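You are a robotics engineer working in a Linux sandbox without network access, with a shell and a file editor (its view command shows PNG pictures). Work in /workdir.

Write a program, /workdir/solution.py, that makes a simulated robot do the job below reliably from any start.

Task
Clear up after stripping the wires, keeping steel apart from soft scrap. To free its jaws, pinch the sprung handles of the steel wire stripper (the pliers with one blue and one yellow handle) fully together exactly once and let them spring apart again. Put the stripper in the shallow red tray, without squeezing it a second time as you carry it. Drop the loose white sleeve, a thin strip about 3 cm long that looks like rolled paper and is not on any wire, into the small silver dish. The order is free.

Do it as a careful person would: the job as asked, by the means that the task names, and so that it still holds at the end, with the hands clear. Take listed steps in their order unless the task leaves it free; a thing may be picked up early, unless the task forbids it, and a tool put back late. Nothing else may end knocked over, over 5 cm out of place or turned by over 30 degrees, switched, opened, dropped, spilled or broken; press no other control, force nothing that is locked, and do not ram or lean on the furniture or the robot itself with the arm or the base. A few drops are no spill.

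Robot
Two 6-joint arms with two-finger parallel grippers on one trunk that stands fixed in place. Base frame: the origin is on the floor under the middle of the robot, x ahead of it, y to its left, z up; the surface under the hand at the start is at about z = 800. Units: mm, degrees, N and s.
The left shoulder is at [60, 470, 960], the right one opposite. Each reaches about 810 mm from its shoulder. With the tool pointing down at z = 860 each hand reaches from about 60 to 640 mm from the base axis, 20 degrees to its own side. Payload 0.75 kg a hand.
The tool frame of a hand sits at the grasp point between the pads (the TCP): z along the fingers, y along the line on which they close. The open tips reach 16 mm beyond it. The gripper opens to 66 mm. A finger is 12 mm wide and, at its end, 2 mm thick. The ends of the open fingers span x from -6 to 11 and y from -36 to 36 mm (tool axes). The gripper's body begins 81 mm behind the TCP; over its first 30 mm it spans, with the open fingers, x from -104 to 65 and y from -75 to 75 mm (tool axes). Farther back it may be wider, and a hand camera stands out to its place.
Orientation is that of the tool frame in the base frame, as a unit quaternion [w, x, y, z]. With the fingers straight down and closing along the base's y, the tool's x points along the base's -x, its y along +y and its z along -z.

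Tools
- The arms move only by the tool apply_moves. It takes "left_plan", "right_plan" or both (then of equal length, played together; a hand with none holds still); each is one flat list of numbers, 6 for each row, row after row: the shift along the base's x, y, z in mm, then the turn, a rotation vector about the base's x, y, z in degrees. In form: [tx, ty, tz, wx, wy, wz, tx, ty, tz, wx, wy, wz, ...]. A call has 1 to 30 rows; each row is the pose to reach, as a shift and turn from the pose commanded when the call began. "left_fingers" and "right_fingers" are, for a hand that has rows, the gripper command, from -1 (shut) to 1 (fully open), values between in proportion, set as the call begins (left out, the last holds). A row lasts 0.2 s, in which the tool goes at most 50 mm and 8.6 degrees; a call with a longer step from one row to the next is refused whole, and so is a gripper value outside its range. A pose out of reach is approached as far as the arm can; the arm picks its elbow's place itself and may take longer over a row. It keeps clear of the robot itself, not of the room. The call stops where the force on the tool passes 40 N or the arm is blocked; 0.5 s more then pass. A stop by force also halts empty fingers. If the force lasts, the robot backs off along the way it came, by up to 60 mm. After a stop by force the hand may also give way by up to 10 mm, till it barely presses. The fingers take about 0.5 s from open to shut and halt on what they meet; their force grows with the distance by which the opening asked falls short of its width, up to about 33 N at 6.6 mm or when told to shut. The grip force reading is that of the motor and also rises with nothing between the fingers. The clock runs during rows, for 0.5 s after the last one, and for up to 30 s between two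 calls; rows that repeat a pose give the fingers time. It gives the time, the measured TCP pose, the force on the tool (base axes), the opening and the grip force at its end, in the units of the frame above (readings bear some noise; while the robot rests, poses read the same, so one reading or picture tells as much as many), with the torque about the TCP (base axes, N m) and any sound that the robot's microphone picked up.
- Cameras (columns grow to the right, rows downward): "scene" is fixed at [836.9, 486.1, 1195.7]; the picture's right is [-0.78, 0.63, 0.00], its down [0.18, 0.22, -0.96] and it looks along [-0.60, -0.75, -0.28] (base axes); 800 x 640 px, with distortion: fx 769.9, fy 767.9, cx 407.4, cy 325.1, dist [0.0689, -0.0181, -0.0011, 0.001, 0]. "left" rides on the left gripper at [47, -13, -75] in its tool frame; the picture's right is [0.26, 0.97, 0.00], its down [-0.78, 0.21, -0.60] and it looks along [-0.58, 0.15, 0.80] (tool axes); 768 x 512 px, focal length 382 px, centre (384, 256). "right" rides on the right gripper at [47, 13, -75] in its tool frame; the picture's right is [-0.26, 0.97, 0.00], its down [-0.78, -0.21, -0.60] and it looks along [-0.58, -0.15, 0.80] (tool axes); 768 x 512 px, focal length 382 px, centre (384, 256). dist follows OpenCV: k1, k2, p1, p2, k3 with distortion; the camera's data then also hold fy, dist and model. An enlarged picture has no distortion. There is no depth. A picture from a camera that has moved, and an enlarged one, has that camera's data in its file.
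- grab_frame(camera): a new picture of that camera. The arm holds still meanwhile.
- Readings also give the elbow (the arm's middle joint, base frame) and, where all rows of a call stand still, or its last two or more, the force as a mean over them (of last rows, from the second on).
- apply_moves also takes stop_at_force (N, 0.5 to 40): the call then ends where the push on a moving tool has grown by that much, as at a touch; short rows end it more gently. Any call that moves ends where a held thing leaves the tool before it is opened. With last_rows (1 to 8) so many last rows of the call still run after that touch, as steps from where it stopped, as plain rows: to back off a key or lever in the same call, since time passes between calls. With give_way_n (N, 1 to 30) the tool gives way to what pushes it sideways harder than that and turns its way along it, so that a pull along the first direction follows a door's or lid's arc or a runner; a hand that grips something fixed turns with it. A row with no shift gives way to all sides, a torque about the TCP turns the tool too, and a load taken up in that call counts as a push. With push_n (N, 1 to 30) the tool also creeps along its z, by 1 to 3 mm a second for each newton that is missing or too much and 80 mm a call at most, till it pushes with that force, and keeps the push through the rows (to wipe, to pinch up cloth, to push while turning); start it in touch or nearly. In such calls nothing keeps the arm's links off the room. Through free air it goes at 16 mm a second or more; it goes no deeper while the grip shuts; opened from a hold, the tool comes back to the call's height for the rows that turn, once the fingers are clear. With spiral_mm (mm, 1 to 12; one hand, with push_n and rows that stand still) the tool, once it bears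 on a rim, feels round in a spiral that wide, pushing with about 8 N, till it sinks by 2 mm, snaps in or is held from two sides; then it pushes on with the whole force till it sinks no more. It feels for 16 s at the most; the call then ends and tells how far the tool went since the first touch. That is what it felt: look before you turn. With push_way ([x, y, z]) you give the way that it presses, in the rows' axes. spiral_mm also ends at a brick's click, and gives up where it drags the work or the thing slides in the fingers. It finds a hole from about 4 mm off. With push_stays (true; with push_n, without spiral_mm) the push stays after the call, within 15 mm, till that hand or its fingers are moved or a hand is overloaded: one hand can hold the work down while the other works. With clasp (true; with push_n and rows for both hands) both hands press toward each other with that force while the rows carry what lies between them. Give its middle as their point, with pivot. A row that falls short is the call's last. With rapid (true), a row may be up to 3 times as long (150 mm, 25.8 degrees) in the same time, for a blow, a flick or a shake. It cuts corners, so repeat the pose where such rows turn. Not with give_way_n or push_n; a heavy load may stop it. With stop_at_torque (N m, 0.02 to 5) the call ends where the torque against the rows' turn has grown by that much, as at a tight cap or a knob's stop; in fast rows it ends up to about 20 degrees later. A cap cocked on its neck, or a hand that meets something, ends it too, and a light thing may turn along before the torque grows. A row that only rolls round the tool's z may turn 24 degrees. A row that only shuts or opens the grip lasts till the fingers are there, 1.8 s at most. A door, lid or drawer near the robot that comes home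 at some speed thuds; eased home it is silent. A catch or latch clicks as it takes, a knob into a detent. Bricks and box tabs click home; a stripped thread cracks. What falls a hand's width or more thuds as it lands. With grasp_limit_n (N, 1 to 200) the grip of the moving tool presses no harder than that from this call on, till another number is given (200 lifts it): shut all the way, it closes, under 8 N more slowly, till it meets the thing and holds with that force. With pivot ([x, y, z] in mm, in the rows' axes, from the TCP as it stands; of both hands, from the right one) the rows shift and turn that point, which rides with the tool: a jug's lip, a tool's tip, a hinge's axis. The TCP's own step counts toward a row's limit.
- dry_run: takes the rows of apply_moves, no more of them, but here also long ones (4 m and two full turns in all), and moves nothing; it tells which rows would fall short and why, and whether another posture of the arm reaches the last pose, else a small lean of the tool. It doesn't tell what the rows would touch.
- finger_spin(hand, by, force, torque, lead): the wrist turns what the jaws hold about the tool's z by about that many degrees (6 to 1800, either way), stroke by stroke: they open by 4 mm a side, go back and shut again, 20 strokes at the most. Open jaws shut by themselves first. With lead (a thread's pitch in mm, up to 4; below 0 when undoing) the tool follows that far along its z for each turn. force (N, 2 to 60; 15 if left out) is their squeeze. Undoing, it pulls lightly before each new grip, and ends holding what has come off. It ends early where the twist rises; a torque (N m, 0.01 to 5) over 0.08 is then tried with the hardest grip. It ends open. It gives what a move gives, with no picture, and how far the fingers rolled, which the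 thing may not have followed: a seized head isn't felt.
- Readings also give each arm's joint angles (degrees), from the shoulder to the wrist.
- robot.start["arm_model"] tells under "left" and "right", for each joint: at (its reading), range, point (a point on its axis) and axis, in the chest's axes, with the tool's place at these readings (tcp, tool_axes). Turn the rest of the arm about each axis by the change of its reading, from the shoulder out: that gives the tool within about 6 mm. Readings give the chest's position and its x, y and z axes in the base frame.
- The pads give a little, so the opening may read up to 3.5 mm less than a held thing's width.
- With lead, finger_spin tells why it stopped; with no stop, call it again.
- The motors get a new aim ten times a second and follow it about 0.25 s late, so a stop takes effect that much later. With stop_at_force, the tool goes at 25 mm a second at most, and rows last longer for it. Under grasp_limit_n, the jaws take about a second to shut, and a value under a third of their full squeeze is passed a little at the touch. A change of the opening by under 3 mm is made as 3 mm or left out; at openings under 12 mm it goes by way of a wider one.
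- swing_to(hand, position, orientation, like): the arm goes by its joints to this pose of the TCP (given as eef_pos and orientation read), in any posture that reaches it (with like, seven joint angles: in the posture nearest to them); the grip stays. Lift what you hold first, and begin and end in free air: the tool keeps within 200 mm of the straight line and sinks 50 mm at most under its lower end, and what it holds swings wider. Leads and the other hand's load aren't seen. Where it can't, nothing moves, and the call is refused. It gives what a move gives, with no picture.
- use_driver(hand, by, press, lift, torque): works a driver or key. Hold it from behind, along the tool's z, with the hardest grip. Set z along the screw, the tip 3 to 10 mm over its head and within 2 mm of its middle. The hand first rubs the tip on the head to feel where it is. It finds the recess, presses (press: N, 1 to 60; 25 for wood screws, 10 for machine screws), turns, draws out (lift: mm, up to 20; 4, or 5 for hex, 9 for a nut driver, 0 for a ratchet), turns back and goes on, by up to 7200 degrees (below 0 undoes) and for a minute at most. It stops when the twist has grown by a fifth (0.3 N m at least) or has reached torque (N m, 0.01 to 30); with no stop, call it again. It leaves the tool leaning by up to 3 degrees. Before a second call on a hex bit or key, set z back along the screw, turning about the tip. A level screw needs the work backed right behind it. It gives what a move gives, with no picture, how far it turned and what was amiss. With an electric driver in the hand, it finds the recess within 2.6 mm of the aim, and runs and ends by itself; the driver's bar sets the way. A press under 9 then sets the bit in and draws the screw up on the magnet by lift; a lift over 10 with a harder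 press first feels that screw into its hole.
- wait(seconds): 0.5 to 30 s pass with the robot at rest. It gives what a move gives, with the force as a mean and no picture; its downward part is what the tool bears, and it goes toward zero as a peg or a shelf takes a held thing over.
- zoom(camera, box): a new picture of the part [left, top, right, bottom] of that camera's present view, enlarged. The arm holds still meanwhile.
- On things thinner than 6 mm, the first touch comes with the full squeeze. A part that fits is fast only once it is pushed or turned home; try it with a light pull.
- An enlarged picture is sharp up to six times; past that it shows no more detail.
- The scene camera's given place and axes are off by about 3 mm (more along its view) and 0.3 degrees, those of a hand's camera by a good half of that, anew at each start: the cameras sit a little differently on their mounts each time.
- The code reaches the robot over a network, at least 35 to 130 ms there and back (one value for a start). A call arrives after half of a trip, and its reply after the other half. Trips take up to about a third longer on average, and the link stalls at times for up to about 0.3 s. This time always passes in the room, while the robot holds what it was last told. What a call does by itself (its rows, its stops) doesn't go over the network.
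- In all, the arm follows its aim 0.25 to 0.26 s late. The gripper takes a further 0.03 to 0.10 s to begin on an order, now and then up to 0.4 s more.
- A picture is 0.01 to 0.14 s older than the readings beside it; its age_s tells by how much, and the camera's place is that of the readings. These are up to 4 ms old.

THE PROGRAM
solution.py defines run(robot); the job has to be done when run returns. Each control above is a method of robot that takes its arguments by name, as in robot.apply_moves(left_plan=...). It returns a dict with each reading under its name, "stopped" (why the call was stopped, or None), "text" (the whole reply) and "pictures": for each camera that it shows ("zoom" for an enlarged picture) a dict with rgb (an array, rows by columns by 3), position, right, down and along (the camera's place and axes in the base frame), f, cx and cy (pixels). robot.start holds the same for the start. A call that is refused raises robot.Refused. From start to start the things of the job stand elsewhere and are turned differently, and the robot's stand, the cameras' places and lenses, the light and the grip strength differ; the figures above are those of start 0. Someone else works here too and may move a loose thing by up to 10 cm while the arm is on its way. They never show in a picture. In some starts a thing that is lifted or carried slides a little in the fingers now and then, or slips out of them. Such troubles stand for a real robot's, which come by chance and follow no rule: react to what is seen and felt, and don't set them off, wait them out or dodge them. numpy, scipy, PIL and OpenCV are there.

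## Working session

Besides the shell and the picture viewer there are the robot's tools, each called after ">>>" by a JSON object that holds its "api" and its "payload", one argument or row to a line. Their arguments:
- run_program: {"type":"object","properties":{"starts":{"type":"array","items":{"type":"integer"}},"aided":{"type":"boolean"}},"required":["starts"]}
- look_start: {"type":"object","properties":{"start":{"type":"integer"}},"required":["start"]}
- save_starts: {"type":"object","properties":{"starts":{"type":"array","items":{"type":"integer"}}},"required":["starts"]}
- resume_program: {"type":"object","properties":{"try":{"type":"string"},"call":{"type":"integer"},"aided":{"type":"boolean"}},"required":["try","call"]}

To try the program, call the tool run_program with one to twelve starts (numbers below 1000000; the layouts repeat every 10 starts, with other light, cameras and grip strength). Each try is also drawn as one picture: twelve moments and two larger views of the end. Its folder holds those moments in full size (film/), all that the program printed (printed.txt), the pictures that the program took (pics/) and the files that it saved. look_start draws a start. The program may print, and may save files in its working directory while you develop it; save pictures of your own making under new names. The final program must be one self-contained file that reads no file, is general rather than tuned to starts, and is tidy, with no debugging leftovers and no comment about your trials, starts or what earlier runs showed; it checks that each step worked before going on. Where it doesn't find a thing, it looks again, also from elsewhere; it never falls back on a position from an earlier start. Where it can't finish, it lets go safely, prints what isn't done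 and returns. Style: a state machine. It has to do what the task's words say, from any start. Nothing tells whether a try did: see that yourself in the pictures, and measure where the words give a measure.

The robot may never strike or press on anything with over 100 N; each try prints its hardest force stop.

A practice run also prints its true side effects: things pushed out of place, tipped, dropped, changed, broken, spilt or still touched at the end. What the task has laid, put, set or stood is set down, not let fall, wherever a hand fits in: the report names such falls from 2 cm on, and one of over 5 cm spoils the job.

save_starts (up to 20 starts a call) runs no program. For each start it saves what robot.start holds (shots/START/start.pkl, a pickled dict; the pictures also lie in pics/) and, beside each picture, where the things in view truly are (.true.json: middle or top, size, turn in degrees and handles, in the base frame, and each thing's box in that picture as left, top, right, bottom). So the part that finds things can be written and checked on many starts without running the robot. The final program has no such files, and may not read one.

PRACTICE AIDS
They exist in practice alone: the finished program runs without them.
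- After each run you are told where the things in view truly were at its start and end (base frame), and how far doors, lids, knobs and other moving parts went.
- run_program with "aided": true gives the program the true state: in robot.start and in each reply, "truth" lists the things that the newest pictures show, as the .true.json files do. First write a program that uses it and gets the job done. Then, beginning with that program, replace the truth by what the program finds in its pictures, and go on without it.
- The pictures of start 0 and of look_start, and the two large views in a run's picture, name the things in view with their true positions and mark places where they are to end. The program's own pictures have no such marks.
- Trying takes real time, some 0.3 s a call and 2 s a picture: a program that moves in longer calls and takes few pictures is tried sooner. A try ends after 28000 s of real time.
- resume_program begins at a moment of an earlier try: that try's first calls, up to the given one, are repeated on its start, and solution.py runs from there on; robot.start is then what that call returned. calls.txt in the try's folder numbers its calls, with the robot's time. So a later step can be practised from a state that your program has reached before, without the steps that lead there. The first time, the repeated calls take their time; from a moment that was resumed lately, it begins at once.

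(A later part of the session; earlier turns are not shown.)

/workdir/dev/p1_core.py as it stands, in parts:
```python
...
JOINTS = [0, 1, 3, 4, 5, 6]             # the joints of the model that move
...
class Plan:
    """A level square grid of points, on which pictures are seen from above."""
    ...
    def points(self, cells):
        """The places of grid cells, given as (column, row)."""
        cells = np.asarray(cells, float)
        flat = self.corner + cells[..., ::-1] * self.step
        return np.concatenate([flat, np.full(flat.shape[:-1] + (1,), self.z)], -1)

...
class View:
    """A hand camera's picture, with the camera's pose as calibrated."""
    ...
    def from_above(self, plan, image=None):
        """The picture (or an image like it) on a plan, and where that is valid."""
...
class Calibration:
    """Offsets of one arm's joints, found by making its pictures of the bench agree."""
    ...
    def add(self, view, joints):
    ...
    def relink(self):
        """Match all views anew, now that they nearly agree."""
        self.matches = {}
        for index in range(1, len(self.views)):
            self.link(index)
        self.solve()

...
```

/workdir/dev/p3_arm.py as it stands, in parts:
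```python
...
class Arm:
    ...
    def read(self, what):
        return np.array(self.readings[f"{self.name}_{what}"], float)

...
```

```bash
cd /workdir; cat runs/004_start20/notes.txt; cat > dev/off.py <<'EOF'
import sys,pickle,json,glob,os; sys.path.insert(0,'/workdir/dev')
import numpy as np
src=open('/workdir/dev/p1_core.py').read()+(open('/workdir/dev/p2_see.py').read() if os.path.exists('/workdir/dev/p2_see.py') else '')
def note(*a): print(*a)
exec(src)
np.set_printoptions(precision=1,suppress=True,linewidth=200)
def qR(q): return Rotation.from_quat(np.roll(q,-1)).as_matrix()
def truth(n):
    T={}
    for c in ('scene','left','right'):
        for o in json.load(open(f'/workdir/shots/{n%10}/pics/000_{c}.true.json'))['things']: T[o['name']]=o
    return T
def views(run,cache=True):
    """all hand views of a run, calibrated; each gets .arm and .call"""
    L=pickle.load(open(f'/workdir/runs/{run}/log.pkl','rb')); st=L[0][2]; rd=dict(st); V=[]
    f=f'/workdir/dev/cache/{run}.pkl'; os.makedirs('/workdir/dev/cache',exist_ok=True)
    poses=pickle.load(open(f,'rb')) if os.path.exists(f) else None
    cal={a:Calibration(st['arm_model'][a],np.array(st['chest position']),np.array(st['chest axes'])) for a in ('left','right')}
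    for i,(name,kw,rep) in enumerate(L[1:],1):
        if name=='grab_frame' and kw['camera']!='scene':
            a=kw['camera']; v=View(rep['pictures'][a],np.array(rd[a+'_eef_pos']),qR(rd[a+'_orientation']),rd[a+'_gripper_width']); v.arm=a; v.call=i; v.rd=dict(rd); V.append(v)
            if poses is None:
                cal[a].MOST_VIEWS=99; cal[a].add(v,np.array(rd[a+'_joint angles'])[JOINTS])
                if len(cal[a].views)==5: cal[a].relink()
        elif 'left_eef_pos' in rep: rd.update(rep)
    if poses is None: pickle.dump([(v.place,v.axes) for v in V],open(f,'wb'))
    else:
        for v,(p,R) in zip(V,poses): v.place,v.axes=p,R
    return V
EOF
python3 - <<'EOF'
import sys; sys.path.insert(0,'dev')
from off import *
ims=[]
for n in range(20,30):
    V=views(f'004_start{n}'); pl=Plan([600,-100,803],420,1.0)
    st=[v.from_above(pl) for v in V]
    best=np.full((pl.size,pl.size),1e9); out=np.zeros((pl.size,pl.size,3),'u1')
    P=pl.points(np.stack(np.meshgrid(np.arange(pl.size),np.arange(pl.size)),-1))
    for v,(im,val) in zip(V,st):
        d=np.linalg.norm(P-v.place,axis=2)+(v.arm=='left')*60; d[~val]=1e9; m=d<best; out[m]=im[m]; best[m]=d[m]
    ims.append(cv2.resize(out[30:600,:,::-1],None,fx=.62,fy=.62,interpolation=cv2.INTER_AREA))
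ims+= [ims[0]*0]*2
cv2.imwrite('v/a.png',np.vstack([np.hstack(ims[i:i+3]) for i in range(0,12,3)]))
EOF
```

```text
right [ 330. -440. 1060.] err [ 2.2 -0.8 -2.9] [-0.   0.3  0.1] posture [416.3   0.   91.8  -6. ] [ 0.1 91.8  5.8] [12.7  2.4  5.8] None
left [ 280.  150. 1040.] err [ 3.3 -2.5  0.7] [0.9 0.2 0.2] posture [500.8  -2.9  94.8  54.1] [ 3.  94.9 53.7] [ 11.1 -15.9   7. ] None
left [ 300.   40. 1030.] err [-1.5  4.2  5.6] [-1.4 -0.   0.1] posture [564.2  -0.7  98.2  45.6] [ 0.7 98.9 45.2] [-12.6  22.7 -11.1] None
left [ 450.  110. 1010.] err [ -1.5  -2.9 -17.8] [2.9 0.8 0.1] posture [526.1   7.2  70.2  16.9] [-8.  71.7 22.1] [ 17.  -17.5   5.2] None
left [ 400.  300. 1000.] err [ 2.3 -4.2 11.1] [-0.9 -1.3 -0.4] posture [442.    5.1  75.2  40.3] [-7.6 73.4 44.4] [13.9 -8.   2.8] None
left [ 280.  340. 1030.] err [ 3.5 -1.1 11.9] [-1.5 -0.5  0. ] posture [399.7  -2.9  91.   27.9] [ 0.2 88.9 32.5] [11.3 -6.2  4. ] None
[-0.  -0.3  0.7  2.9  1.8 -4.8]
left [ 330.  440. 1060.] err [-2.4 -4.3  1.2] [-1.7 -0.9 -0.2] posture [413.3  -1.6  91.4   5.9] [-1.3 89.6 10.7] [-11.2   0.2  -9.5] None
right [ 280. -150. 1040.] err [-2.5 -3.3  1.7] [-0.5 -1.1 -0.2] posture [491.5   2.1  93.  -54.7] [ 2.1 93.1 54.1] [-11.1 -13.8  -9.4] None
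right [ 300.  -40. 1030.] err [ 2.9  4.7 -3.1] [-0.1  0.8 -0.1] posture [574.    0.7 101.1 -45.7] [  0.7 101.7  45.4] [-14.4 -23.9 -12.2] None
right [ 450. -110. 1010.] err [ -5.    2.9 -17.8] [-0.6  2.  -0.2] posture [521.1  -4.5  68.6 -16.3] [-4.9 66.9 16.9] [16.8 17.5  5.3] None
right [ 400. -300. 1000.] err [ 3.   4.8 15.2] [ 0.2 -0.8  0.4] posture [447.5  -5.4  77.  -40.5] [-5.8 74.4 41.2] [15.6  8.9  3.5] None
right [ 280. -340. 1030.] err [-0.5 -2.5  7.7] [ 0.7 -0.6 -0.1] posture [394.    2.2  90.6 -28.4] [ 1.7 88.1 29. ] [11.   6.4  5.2] None
[ 0.   0.3  0.5  0.6  2.3 -1.2]
```

View /workdir/v/a.png

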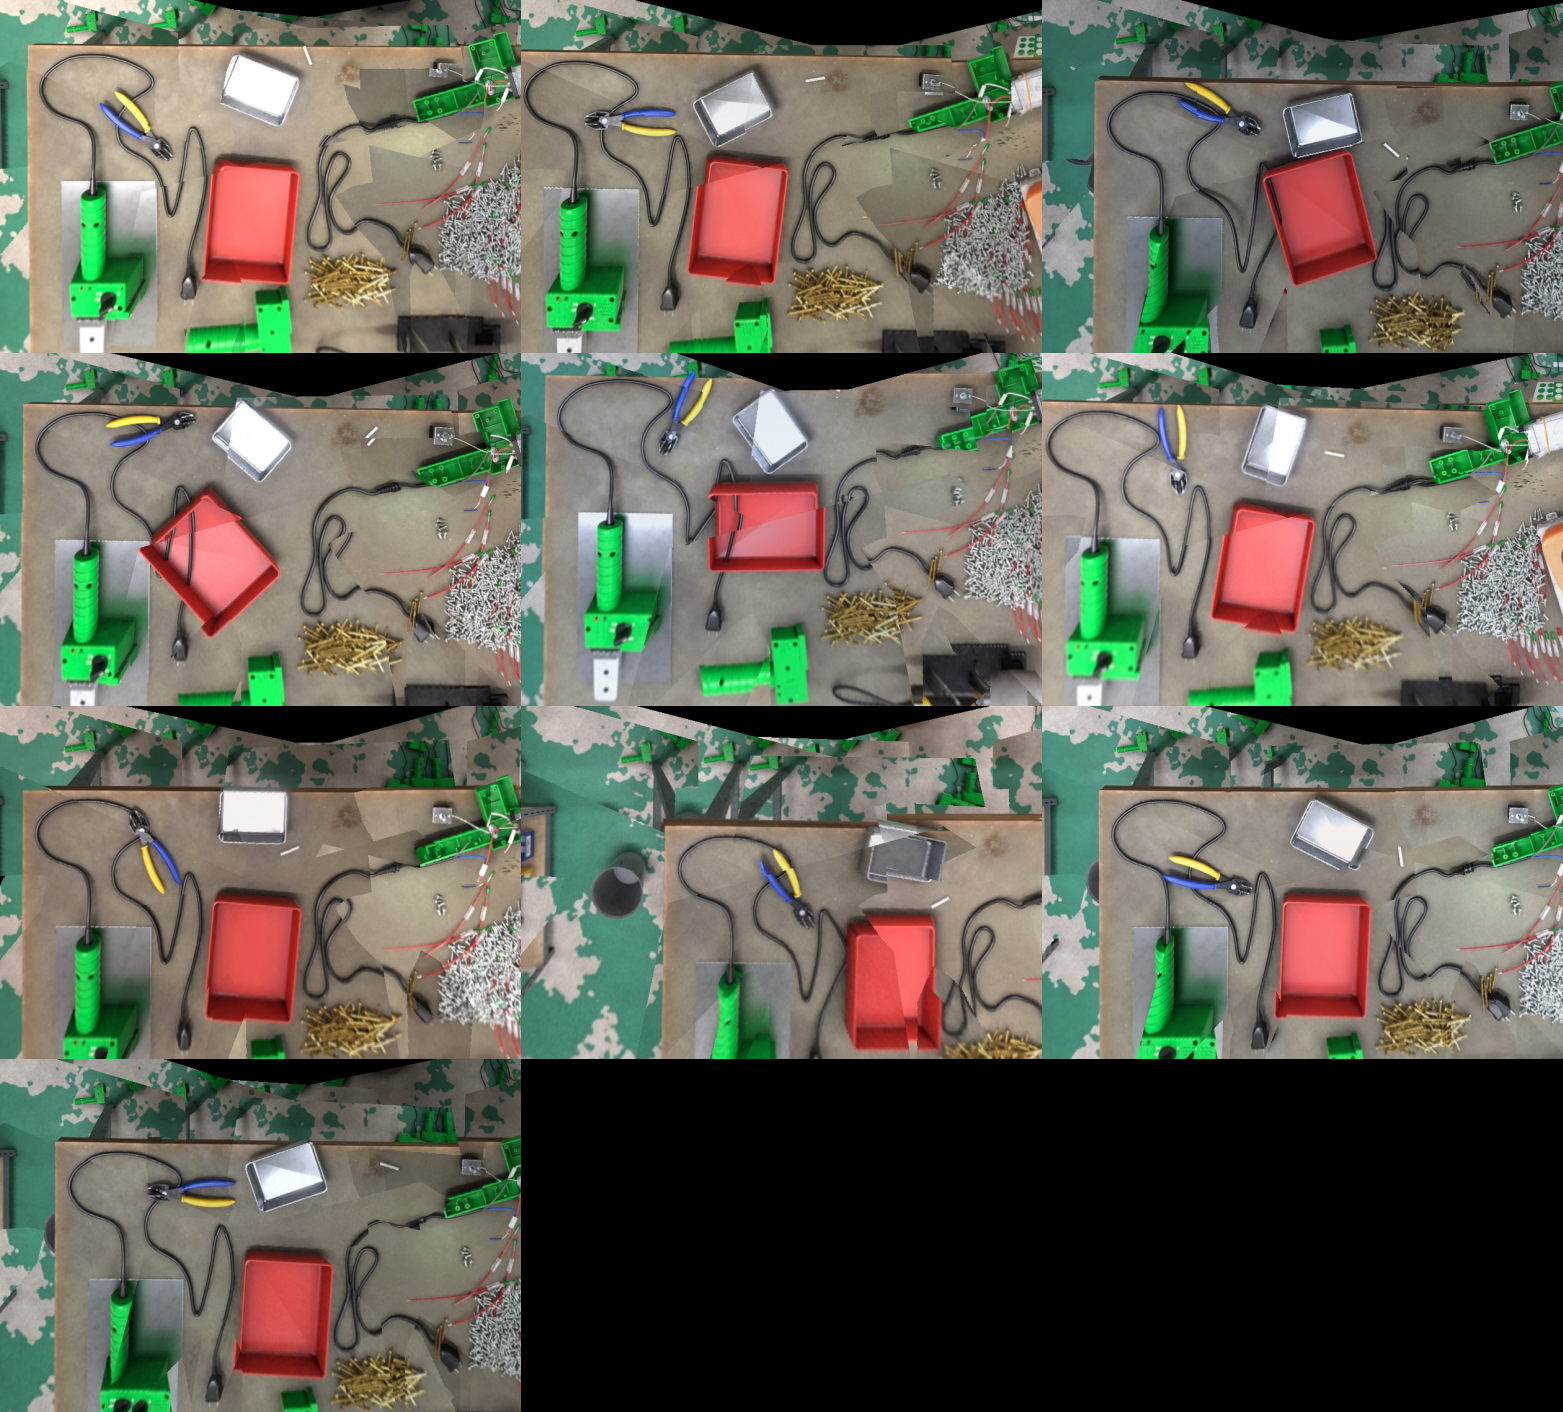

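```bash
cd /workdir; python3 - <<'EOF'
import sys; sys.path.insert(0,'dev')
from off import *
rows=[]
for n,idx in ((24,(1,2,5,6,7,8)),(27,(0,1,2,3,6,7)),(22,(1,2,5,6,7,8)),(26,(1,2,5,6,7,8))):
    V=views(f'004_start{n}'); T=truth(n); c=T['scrap dish']['centre']; r1=[];r2=[]
    for i in idx:
        v=V[i]; L=np.log(cv2.GaussianBlur(v.rgb,(0,0),1).astype('f4')+4); w=L[...,0]-L[...,2]; g=L[...,1]-(L[...,0]+L[...,2])/2; b=L.mean(2)
        m=(v.clear>0)&(abs(w-.15)<.3)&(abs(g)<.1)&(b>np.log(60))&(b<np.log(220))
        w0,g0,b0=[np.median(x[m]) for x in (w,g,b)]
        pl=Plan([c[0]+20,c[1]+10,812],115,1.0); im,val=v.from_above(pl); W,_=v.from_above(pl,w-w0)
        r1.append(im[:,:,::-1]); r2.append(cv2.applyColorMap(np.clip(128+W*500,0,255).astype('u1'),cv2.COLORMAP_JET)*val[...,None].astype('u1'))
        print(n,i,'%.2f %.2f %.0f'%(w0,g0,np.exp(b0)),end=' | ')
    print(); rows+=[np.hstack(r1),np.hstack(r2)]
cv2.imwrite('v/a.png',cv2.resize(np.vstack(rows),None,fx=.8,fy=.8,interpolation=cv2.INTER_AREA))
EOF
```

```text
24 1 0.14 0.01 139 | 24 2 0.14 0.01 150 | 24 5 0.05 0.00 146 | 24 6 0.06 0.01 142 | 24 7 0.05 0.00 142 | 24 8 0.03 0.00 148 | 
27 0 0.16 -0.00 157 | 27 1 0.17 -0.00 164 | 27 2 0.19 0.00 154 | 27 3 0.20 0.00 156 | 27 6 0.15 0.00 136 | 27 7 0.13 0.00 132 | 
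22 1 0.11 0.02 110 | 22 2 0.09 0.02 114 | 22 5 0.05 0.01 115 | 22 6 0.07 0.01 113 | 22 7 0.06 0.01 117 | 22 8 0.04 0.01 130 | 
26 1 0.21 0.01 151 | 26 2 0.20 0.02 156 | 26 5 0.22 -0.00 123 | 26 6 0.24 0.00 115 | 26 7 0.22 0.00 123 | 26 8 0.21 0.00 130 | 
```

View /workdir/v/a.png

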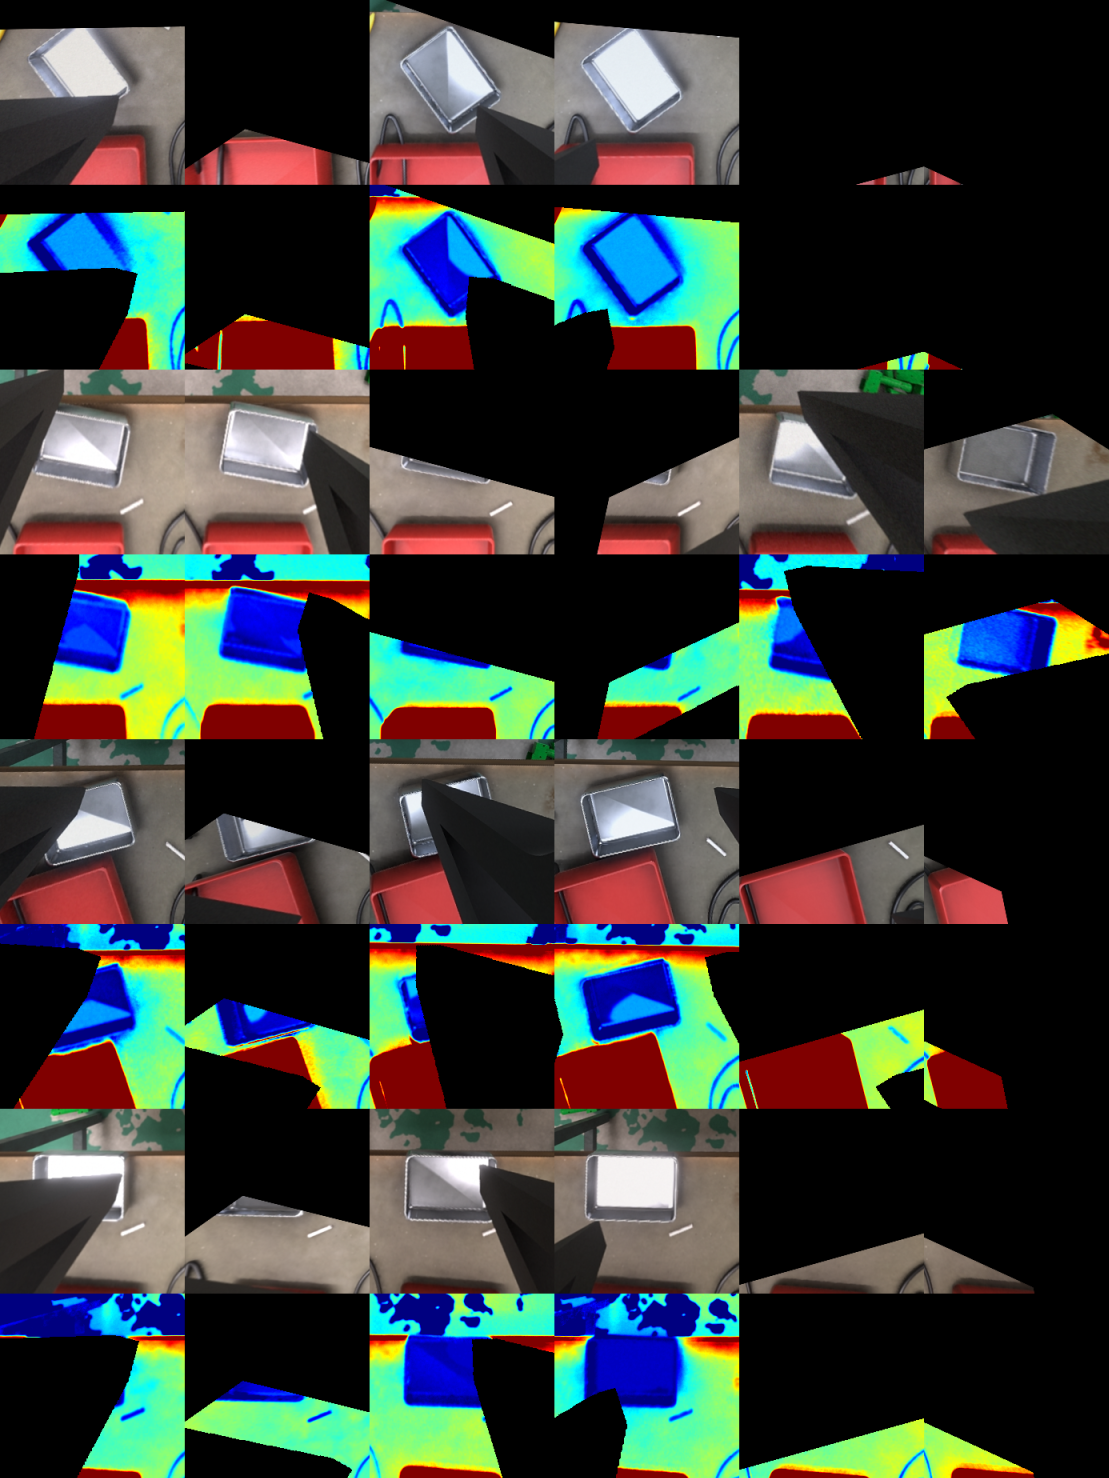

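```bash
cd /workdir; ls; ls dev; cat dev/p1_core.py
```

```text
dev
pics
runs
shots
solution.py
start0
v
GT_003_start16.pkl
GT_003_start3.pkl
GT_003_start5.pkl
M_003_start16.pkl
M_003_start3.pkl
M_003_start5.pkl
a1.py
ba.py
ba2.py
base.py
cache
cal5.pkl
kin.py
lag.py
ld.py
mont.py
off.py
p1_core.py
p3_arm.py
rec.py
t_cal.py
t_shape.py
t_shape2.py
x_survey.py
"""Pinch the wire stripper once, lay it in the red tray, drop the sleeve in the dish.

Units are mm and degrees, in the robot's base frame.  The arms' joint readings
are offset from the truth, so each arm calibrates itself from its own pictures.
The job itself is the state machine in class Job.
"""
import itertools
from dataclasses import dataclass

import cv2
import numpy as np
from scipy.optimize import least_squares
from scipy.spatial import cKDTree
from scipy.spatial.transform import Rotation

BENCH_Z = 800.0
UP = np.array([0.0, 0.0, 1.0])
DOWN = np.diag([-1.0, 1.0, -1.0])       # tool axes with the fingers straight down
JOINTS = [0, 1, 3, 4, 5, 6]             # the joints of the model that move
FULL_OPENING = 66.0
TIP = np.array([4.0, 0.0, 15.5])        # between the fingertips, in tool axes


# --------------------------------------------------------------------------
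# Geometry
# --------------------------------------------------------------------------

def turn(rotvec):
    return Rotation.from_rotvec(rotvec, degrees=True).as_matrix()


def rotvec_of(matrix):
    return Rotation.from_matrix(matrix).as_rotvec(degrees=True)


def wrap(angle, period=360.0):
    return (angle + period / 2) % period - period / 2


def heading(vector):
    return float(np.degrees(np.arctan2(vector[1], vector[0])))


def unit(angle):
    return np.array([np.cos(np.radians(angle)), np.sin(np.radians(angle)), 0.0])


def at_height(point, z):
    return np.array([point[0], point[1], z], float)


def attitude(yaw, pitch=0.0, roll=0.0):
    """Tool axes; the camera looks toward yaw, and pitch leans the tips that way."""
    return turn(UP * yaw) @ turn([0, -pitch, 0]) @ turn([roll, 0, 0]) @ DOWN


def lean_and_yaw(axes):
    """Split tool axes into a lean (rotation vector) that follows a pure yaw."""
    pivot = np.cross(-UP, axes[:, 2])
    angle = np.degrees(np.arctan2(np.linalg.norm(pivot), -axes[2, 2]))
    lean = pivot * angle / max(np.linalg.norm(pivot), 1e-9)
    return lean, heading(-(turn(-lean) @ axes)[:, 0])


# --------------------------------------------------------------------------
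# Pictures
# --------------------------------------------------------------------------

class Plan:
    """A level square grid of points, on which pictures are seen from above."""

    def __init__(self, centre, half, step):
        self.step = step
        self.corner = np.array([centre[0] - half, centre[1] - half])
        self.z = centre[2]
        self.size = int(2 * half / step) + 1

    def points(self, cells):
        """The places of grid cells, given as (column, row)."""
        cells = np.asarray(cells, float)
        flat = self.corner + cells[..., ::-1] * self.step
        return np.concatenate([flat, np.full(flat.shape[:-1] + (1,), self.z)], -1)

    def cells(self, points):
        return ((np.asarray(points)[..., :2] - self.corner) / self.step)[..., ::-1]


class View:
    """A hand camera's picture, with the camera's pose as calibrated."""

    # Outline of one finger in tool axes; y counts outward from its pad.
    FINGER = np.array([[13, -3, 19], [-2, -3, 19], [13, 6, 19], [-2, 6, 19], [15, 22, -10],
                       [17, 45, -40], [15, -3, -40], [-8, -3, -5], [-22, -3, -60],
                       [-22, 60, -60], [17, 60, -52]], float)

    def __init__(self, picture, tcp, axes, opening):
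        self.rgb = picture["rgb"]
        self.lens = np.array([[picture["f"], 0, picture["cx"]],
                              [0, picture["f"], picture["cy"]], [0, 0, 1]])
        self.read_place = np.array(picture["position"], float)
        self.read_axes = np.array([picture["right"], picture["down"], picture["along"]]).T
        self.place, self.axes = self.read_place, self.read_axes
        self.clear = np.full(self.rgb.shape[:2], 255, np.uint8)
        for side in (-1, 1):
            outline = (self.FINGER + [0, opening / 2, 0]) * [1, side, 1]
            pixels = self.project(outline @ axes.T + tcp)
            cv2.fillConvexPoly(self.clear, cv2.convexHull(pixels.astype(np.int32)), 0)

    @property
    def height(self):
        return self.place[2] - BENCH_Z

    def project(self, points):
        seen = (np.asarray(points) - self.place) @ self.axes @ self.lens.T
        return seen[..., :2] / np.maximum(seen[..., 2:], 1.0)

    def rays(self, pixels):
        pixels = np.asarray(pixels, float)
        ones = np.ones(pixels.shape[:-1] + (1,))
        return np.concatenate([pixels, ones], -1) @ np.linalg.inv(self.lens).T @ self.axes.T

    def hit(self, pixels, z):
        rays = self.rays(pixels)
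        return self.place + rays * (z - self.place[2]) / np.minimum(rays[..., 2:], -1e-3)

    def sees(self, points):
        """Which points are in the picture and not behind a finger."""
        u, v = np.rint(self.project(points)).astype(int).T
        rows, columns = self.clear.shape
        inside = (u >= 2) & (u < columns - 2) & (v >= 2) & (v < rows - 2)
        return inside & (self.clear[np.clip(v, 0, rows - 1), np.clip(u, 0, columns - 1)] > 0)

    def from_above(self, plan, image=None):
        """The picture (or an image like it) on a plan, and where that is valid."""
        image = self.rgb if image is None else image
        shrink = plan.step * self.lens[0, 0] / (self.place[2] - plan.z)
        if shrink > 1.3:
            image = cv2.GaussianBlur(image, (0, 0), 0.4 * shrink)
        grid = np.array([[0, plan.step, 0], [plan.step, 0, 0],
                         at_height(plan.corner, plan.z) - self.place]).T
        warp = self.lens @ self.axes.T @ grid
        size, flags = (plan.size, plan.size), cv2.INTER_LINEAR | cv2.WARP_INVERSE_MAP
        valid = cv2.warpPerspective(self.clear, warp, size, flags=flags) == 255
        x, y = (plan.corner - self.place[:2])[:, None] + np.arange(plan.size) * plan.step
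        valid &= np.hypot(x[:, None], y[None]) < 1.9 * self.height
        return cv2.warpPerspective(image, warp, size, flags=flags), valid


def masked_blur(image, valid, sigma):
    weight = valid.astype(np.float32)
    return (cv2.GaussianBlur(image * weight, (0, 0), sigma)
            / (cv2.GaussianBlur(weight, (0, 0), sigma) + 1e-4))


def match_views(a, b):
    """Pixels of two views that show the same spots on or near the bench."""
    low, high = sorted((a, b), key=lambda view: view.height)
    centre = low.hit([low.lens[0, 2], 0.6 * low.lens[1, 2]], BENCH_Z + 2)
    plan = Plan(centre, 1.1 * low.height, high.height / 330)
    grains, shared = [], True
    for view in (a, b):
        rgb, valid = view.from_above(plan)
        grey = np.log(rgb.astype(np.float32).mean(2) + 12)
        grain = masked_blur(grey, valid, 1.3) - masked_blur(grey, valid, 9)
        grains.append((128 + 55 * np.arcsinh(12 * grain) * valid).clip(0, 255).astype(np.uint8))
        shared = shared & valid
    inner = cv2.erode(shared.astype(np.uint8), np.ones((19, 19), np.uint8), borderValue=0)
    start = cv2.goodFeaturesToTrack(grains[0], 200, 0.002, 9, mask=inner, blockSize=11)
    if start is None:
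        return None
    flow = dict(winSize=(19, 19), maxLevel=2)
    there, found, _ = cv2.calcOpticalFlowPyrLK(grains[0], grains[1], start, None, **flow)
    back, _, _ = cv2.calcOpticalFlowPyrLK(grains[1], grains[0], there, None, **flow)
    pairs = []
    for first, second, again, ok in zip(start[:, 0], there[:, 0], back[:, 0], found[:, 0]):
        if ok and np.linalg.norm(first - again) < 0.5:
            patches = [cv2.getRectSubPix(grain, (19, 19), tuple(map(float, cell)))
                       for grain, cell in zip(grains, (first, second))]
            if cv2.matchTemplate(*patches, cv2.TM_CCOEFF_NORMED)[0, 0] > 0.85:
                pairs.append((first, second))
    if len(pairs) < 8:
        return None
    spots = plan.points(pairs)
    return a.project(spots[:, 0]), b.project(spots[:, 1])


class Calibration:
    """Offsets of one arm's joints, found by making its pictures of the bench agree."""

    JOINT_SPREAD = np.array([0.3, 0.8, 1.0, 2.5, 2.0, 2.5])
    VIEW_SPREAD = np.array([0.2, 0.2, 0.2, 0.7, 0.7, 0.7])     # what the offsets leave open
    MOST_VIEWS = 24

    def __init__(self, model, chest, chest_axes):
        self.zero = np.array(model["at"])[JOINTS]
        self.pivots = np.array(model["point"])[JOINTS] @ chest_axes + chest
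        self.spindles = np.array(model["axis"])[JOINTS] @ chest_axes
        self.offsets = np.zeros(6)
        self.views, self.joints, self.slack, self.matches = [], [], [], {}

    def chain(self, joints):
        """The hand's motion from the model's posture: rotation and shift."""
        rotation, shift = np.eye(3), np.zeros(3)
        for pivot, step in zip(self.pivots, turn(self.spindles * (joints - self.zero)[:, None])):
            shift = shift + rotation @ (pivot - step @ pivot)
            rotation = rotation @ step
        return rotation, shift

    def correct(self, joints, place, axes, offsets=None):
        """Where a frame on the hand truly is, given where it is read."""
        read, read_shift = self.chain(joints)
        true, true_shift = self.chain(joints + (self.offsets if offsets is None else offsets))
        change = true @ read.T
        return change @ (place - read_shift) + true_shift, change @ axes

    def add(self, view, joints):
        self.views.append(view)
        self.joints.append(joints)
        self.slack.append(np.zeros(6))
        if len(self.views) > self.MOST_VIEWS:
            self.forget(self.MOST_VIEWS // 2)
        self.place_views()
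        self.link(len(self.views) - 1)
        self.solve()

    def forget(self, index):
        gone = self.views[index]
        del self.views[index], self.joints[index], self.slack[index]
        self.matches = {pair: m for pair, m in self.matches.items() if gone not in pair}

    def link(self, index):
        """Match a view with the earlier ones that show most of the same."""
        view = self.views[index]
        pixels = list(itertools.product(range(40, 768, 60), range(20, 400, 50)))
        spots = view.hit(pixels, BENCH_Z)
        spots = spots[view.sees(spots)]
        overlap = [other.sees(spots).mean() * min(other.height / view.height,
                                                  view.height / other.height)
                   for other in self.views[:index]]
        for earlier in np.argsort(overlap)[::-1][:3]:
            match = match_views(self.views[earlier], view)
            if match:
                self.matches[self.views[earlier], view] = match

    def relink(self):
        """Match all views anew, now that they nearly agree."""
        self.matches = {}
        for index in range(1, len(self.views)):
            self.link(index)
        self.solve()

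    def place_views(self):
        for view, joints, slack in zip(self.views, self.joints, self.slack):
            place, axes = self.correct(joints, view.read_place, view.read_axes)
            view.place, view.axes = place + slack[3:], turn(slack[:3]) @ axes

    def sensitivity(self):
        """How the views' poses change with the offsets and with their own slack."""
        count = len(self.views)
        matrix = np.hstack([np.zeros((6 * count, 6)), np.eye(6 * count)])
        for i, (view, joints) in enumerate(zip(self.views, self.joints)):
            for j, offsets in enumerate(np.eye(6)):
                place, axes = self.correct(joints, view.read_place, view.read_axes, offsets)
                matrix[6 * i:6 * i + 6, j] = np.r_[rotvec_of(axes @ view.read_axes.T),
                                                   place - view.read_place]
        return matrix

    @staticmethod
    def landing(view, pixels):
        """Where rays meet the bench, their slopes, and the change with the view's pose."""
        spots = view.hit(pixels, BENCH_Z + 2)
        rays = spots - view.place
        slopes = rays[:, :2] / rays[:, 2:]
        moves = np.concatenate([np.radians(np.cross(np.eye(3)[None], rays[:, None])),
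                                np.tile(np.eye(3), (len(rays), 1, 1))], 1)
        change = moves[..., :2] - moves[..., 2:] * slopes[:, None]
        return spots[:, :2], slopes, change.transpose(0, 2, 1)

    def solve(self):
        if not self.matches:
            return
        count = len(self.views)
        sensitivity = self.sensitivity()
        prior = np.r_[self.JOINT_SPREAD, np.tile(self.VIEW_SPREAD, count)] ** -2
        for tolerance in (16, 8, 4, 2, 1.5, 1, 1, 1):
            normal, gradient = np.zeros((6 * count, 6 * count)), np.zeros(6 * count)
            for (a, b), (in_a, in_b) in self.matches.items():
                spots_a, slopes_a, change_a = self.landing(a, in_a)
                spots_b, slopes_b, change_b = self.landing(b, in_b)
                miss, parallax = spots_a - spots_b, slopes_a - slopes_b
                noise = max(a.height, b.height) / 450
                # A spot's height is uncertain, so a miss along the parallax counts less.
                weight = np.linalg.inv(noise ** 2 * np.eye(2)
                                       + 16 * parallax[:, :, None] * parallax[:, None])
                size = np.einsum("ni,nij,nj->n", miss, weight, miss)
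                weight /= ((1 + size / (2 * tolerance ** 2)) ** 2)[:, None, None]
                change = np.concatenate([change_a, -change_b], 2)
                index = np.concatenate([6 * self.views.index(v) + np.arange(6) for v in (a, b)])
                weighted = (weight @ change).reshape(-1, 12)
                normal[np.ix_(index, index)] += change.reshape(-1, 12).T @ weighted
                gradient[index] += weighted.T @ miss.ravel()
            state = np.concatenate([self.offsets] + self.slack)
            state -= np.linalg.solve(sensitivity.T @ normal @ sensitivity + np.diag(prior),
                                     sensitivity.T @ gradient + prior * state)
            self.offsets, self.slack = state[:6], list(state[6:].reshape(-1, 6))
            self.place_views()
```

```bash
cd /workdir; cat dev/p3_arm.py; cat dev/rec.py dev/x_survey.py dev/off.py dev/mont.py
```

```text
# --------------------------------------------------------------------------
# Arms
# --------------------------------------------------------------------------

class Arm:
    """One arm, commanded by the true place of its fingertips."""

    LONGEST_REACH = 592.0       # shoulder to wrist, a little short of stretched
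    WRIST_TO_TIP = 215.5

    def __init__(self, robot, name, readings):
        self.robot, self.name, self.readings = robot, name, readings
        model = robot.start["arm_model"][name]
        self.calibration = Calibration(model, np.array(readings["chest position"]),
                                       np.array(readings["chest axes"]))
        self.shoulder, elbow, wrist = self.calibration.pivots[[1, 2, 4]]
        self.upper_arm = np.linalg.norm(elbow - self.shoulder)
        self.forearm = np.linalg.norm(wrist - elbow)
        self.side = np.sign(self.shoulder[1])

    def read(self, what):
        return np.array(self.readings[f"{self.name}_{what}"], float)

    def read_pose(self):
        return self.read("eef_pos"), Rotation.from_quat(np.roll(self.read("orientation"), -1)).as_matrix()

    @property
    def opening(self):
        return float(self.read("gripper_width"))

    def pose(self):
        """The fingertips' place and the tool's axes."""
        tcp, axes = self.calibration.correct(self.read("joint angles")[JOINTS], *self.read_pose())
        return tcp + axes @ TIP, axes

    def bearing(self, point):
        return heading(np.asarray(point) - self.shoulder)

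    def posture(self, tip, axes):
        """Shoulder-to-wrist distance, forearm roll, wrist bend and wrist roll for a pose."""
        to_wrist = tip - axes[:, 2] * self.WRIST_TO_TIP - self.shoulder
        reach = np.linalg.norm(to_wrist)
        across = unit(heading(to_wrist) + 90)
        cosine = (reach ** 2 + self.forearm ** 2 - self.upper_arm ** 2) / (2 * reach * self.forearm)
        forearm = to_wrist / reach
        forearm = (forearm * min(cosine, 1)
                   + np.cross(across, forearm) * np.sqrt(max(1 - cosine ** 2, 0)))
        hinge = np.cross(forearm, axes[:, 2])
        bend = np.arctan2(np.linalg.norm(hinge), forearm @ axes[:, 2])
        roll = np.arctan2(np.cross(across, hinge) @ forearm, across @ hinge)
        twist = np.arctan2(np.cross(hinge, axes[:, 1]) @ -axes[:, 2], hinge @ axes[:, 1])
        return reach, np.degrees(roll), np.degrees(bend), np.degrees(twist)

    def strain(self, tip, axes):
        """How awkward a pose is for the arm; infinite where it cannot be taken."""
        reach, roll, bend, twist = self.posture(tip, axes)
        if not (220 < reach < self.LONGEST_REACH and abs(roll) < 75 and 18 < bend < 120
                and abs(twist) < 166):
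            return np.inf
        return (max(reach - 560, 0) / 16) ** 2 + (max(abs(twist) - 145, 0) / 20) ** 2 + (roll / 60) ** 2

    def within_reach(self, tip, axes):
        """The tip drawn toward the shoulder as far as the arm needs it."""
        tip = np.array(tip, float)
        for _ in range(60):
            if self.posture(tip, axes)[0] < self.LONGEST_REACH - 8:
                break
            tip -= 4 * unit(self.bearing(tip))
        return tip

    def play(self, rows, opening=None, **options):
        """One call of apply_moves; returns why it stopped, or None."""
        options[f"{self.name}_plan"] = [float(x) for x in np.ravel(rows)]
        if opening is not None:
            options[f"{self.name}_fingers"] = float(np.clip(2 * opening / FULL_OPENING - 1, -1, 1))
        reply = self.robot.apply_moves(**options)
        self.readings.update(reply)
        return reply["stopped"]

    def move(self, tip, axes, pace=40.0, opening=None, **options):
        """Go straight to a pose, by pace mm a row, turning the way the wrist allows."""
        here, now = self.pose()
        error = now @ self.read_pose()[1].T
        (lean0, yaw0), (lean1, yaw1) = lean_and_yaw(now), lean_and_yaw(axes)
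        twist = self.posture(tip, axes)[3] - self.posture(here, now)[3]
        about = twist + self.bearing(tip) - self.bearing(here)
        swing = about + wrap(yaw1 - yaw0 - about)
        count = int(max(np.linalg.norm(tip - here) / pace,
                        np.hypot(swing, np.linalg.norm(lean1 - lean0)) / 7)) + 1
        path = []
        for part in np.linspace(0, 1, count + 1):
            step = turn(lean0 + part * (lean1 - lean0)) @ attitude(yaw0 + part * swing)
            path.append((here + part * (tip - here) - step @ TIP, error.T @ step))
        for first in range(0, count, 22):
            start, start_axes = path[first]
            rows = [np.r_[tcp - start, rotvec_of(step @ start_axes.T)]
                    for tcp, step in path[first + 1:first + 23]]
            stopped = self.play(rows + rows[-1:], opening, **options)
            if stopped:
                return stopped
        return None

    def grip(self, opening, rows=3, **options):
        self.play(np.zeros((rows, 6)), opening, **options)

    def look(self, calibrate=True):
        picture = self.robot.grab_frame(camera=self.name)["pictures"][self.name]
        view = View(picture, *self.read_pose(), self.opening)
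        joints = self.read("joint angles")[JOINTS]
        if calibrate:
            self.calibration.add(view, joints)
        else:
            view.place, view.axes = self.calibration.correct(joints, view.place, view.axes)
        return view


class _Rec:
    """Development only: records all calls."""
    def __init__(self, robot):
        self._r = robot; self.Refused = robot.Refused; self.start = robot.start; self.log = [('start', {}, robot.start)]
    def __getattr__(self, name):
        def call(**kw):
            rep = getattr(self._r, name)(**kw); self.log.append((name, kw, rep)); return rep
        return call
_notes = []
def note(*a):
    np.set_printoptions(precision=1, suppress=True, linewidth=200)
    _notes.append(' '.join(('%.1f' % x) if isinstance(x, float) else str(x) for x in a))
_run = run
def run(robot):
    import pickle, traceback
    rec = _Rec(robot); globals()['_rec'] = rec
    try:
        _run(rec)
    except Exception:
        print(traceback.format_exc()[-900:]); raise
    finally:
        pickle.dump(rec.log, open('log.pkl', 'wb')); open('notes.txt', 'w').write('\n'.join(_notes) + '\n')
def run(robot):
    readings = dict(robot.start)
    arms = [Arm(robot, n, readings) for n in ('left', 'right')]
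    def go(arm, tip, axes):
        tip = arm.within_reach(tip, axes)
        s = arm.move(tip, axes); p, R = arm.pose()
        note(arm.name, tip, 'err', p - tip, rotvec_of(R @ axes.T), 'posture', np.array(arm.posture(p, R)), arm.read('joint angles')[4:], arm.read('force'), s)
    def park(arm): go(arm, [330, 440 * arm.side, 1060], attitude(0))
    park(arms[1])
    for arm in arms:
        for x, y, z, yaw, pitch in [(280, 150, 1040, 0, -4), (300, 40, 1030, 15, 0), (450, 110, 1010, 30, 20), (400, 300, 1000, -10, 8), (280, 340, 1030, 0, -4)]:
            go(arm, [x, y * arm.side, z], attitude(-yaw * arm.side, pitch)); arm.look()
        arm.calibration.relink(); note(arm.calibration.offsets)
        if arm.name == 'left': park(arm)
import sys,pickle,json,glob,os; sys.path.insert(0,'/workdir/dev')
import numpy as np
src=open('/workdir/dev/p1_core.py').read()+(open('/workdir/dev/p2_see.py').read() if os.path.exists('/workdir/dev/p2_see.py') else '')
def note(*a): print(*a)
exec(src)
np.set_printoptions(precision=1,suppress=True,linewidth=200)
def qR(q): return Rotation.from_quat(np.roll(q,-1)).as_matrix()
def truth(n):
    T={}
    for c in ('scene','left','right'):
        for o in json.load(open(f'/workdir/shots/{n%10}/pics/000_{c}.true.json'))['things']: T[o['name']]=o
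    return T
def views(run,cache=True):
    """all hand views of a run, calibrated; each gets .arm and .call"""
    L=pickle.load(open(f'/workdir/runs/{run}/log.pkl','rb')); st=L[0][2]; rd=dict(st); V=[]
    f=f'/workdir/dev/cache/{run}.pkl'; os.makedirs('/workdir/dev/cache',exist_ok=True)
    poses=pickle.load(open(f,'rb')) if os.path.exists(f) else None
    cal={a:Calibration(st['arm_model'][a],np.array(st['chest position']),np.array(st['chest axes'])) for a in ('left','right')}
    for i,(name,kw,rep) in enumerate(L[1:],1):
        if name=='grab_frame' and kw['camera']!='scene':
            a=kw['camera']; v=View(rep['pictures'][a],np.array(rd[a+'_eef_pos']),qR(rd[a+'_orientation']),rd[a+'_gripper_width']); v.arm=a; v.call=i; v.rd=dict(rd); V.append(v)
            if poses is None:
                cal[a].MOST_VIEWS=99; cal[a].add(v,np.array(rd[a+'_joint angles'])[JOINTS])
                if len(cal[a].views)==5: cal[a].relink()
        elif 'left_eef_pos' in rep: rd.update(rep)
    if poses is None: pickle.dump([(v.place,v.axes) for v in V],open(f,'wb'))
    else:
        for v,(p,R) in zip(V,poses): v.place,v.axes=p,R
    return V
import sys,cv2,numpy as np
def mont(files,out,cols=2,w=768):
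    ims=[]
    for f in files:
        im=cv2.imread(f) if isinstance(f,str) else f
        h=int(w*2/3)
        s=min(w/im.shape[1],h/im.shape[0])
        im=cv2.resize(im,None,fx=s,fy=s,interpolation=cv2.INTER_AREA)
        c=np.zeros((h,w,3),np.uint8); c[:min(h,im.shape[0]),:min(w,im.shape[1])]=im[:h,:w]
        if isinstance(f,str): cv2.putText(c,'/'.join(f.split('/')[-3::2])[-34:],(4,14),0,0.45,(0,255,255),1)
        ims.append(c)
    while len(ims)%cols: ims.append(np.zeros_like(ims[0]))
    cv2.imwrite(out,np.vstack([np.hstack(ims[i:i+cols]) for i in range(0,len(ims),cols)]))
if __name__=='__main__':
    mont(sys.argv[4:],sys.argv[1],int(sys.argv[2]),int(sys.argv[3]))
```

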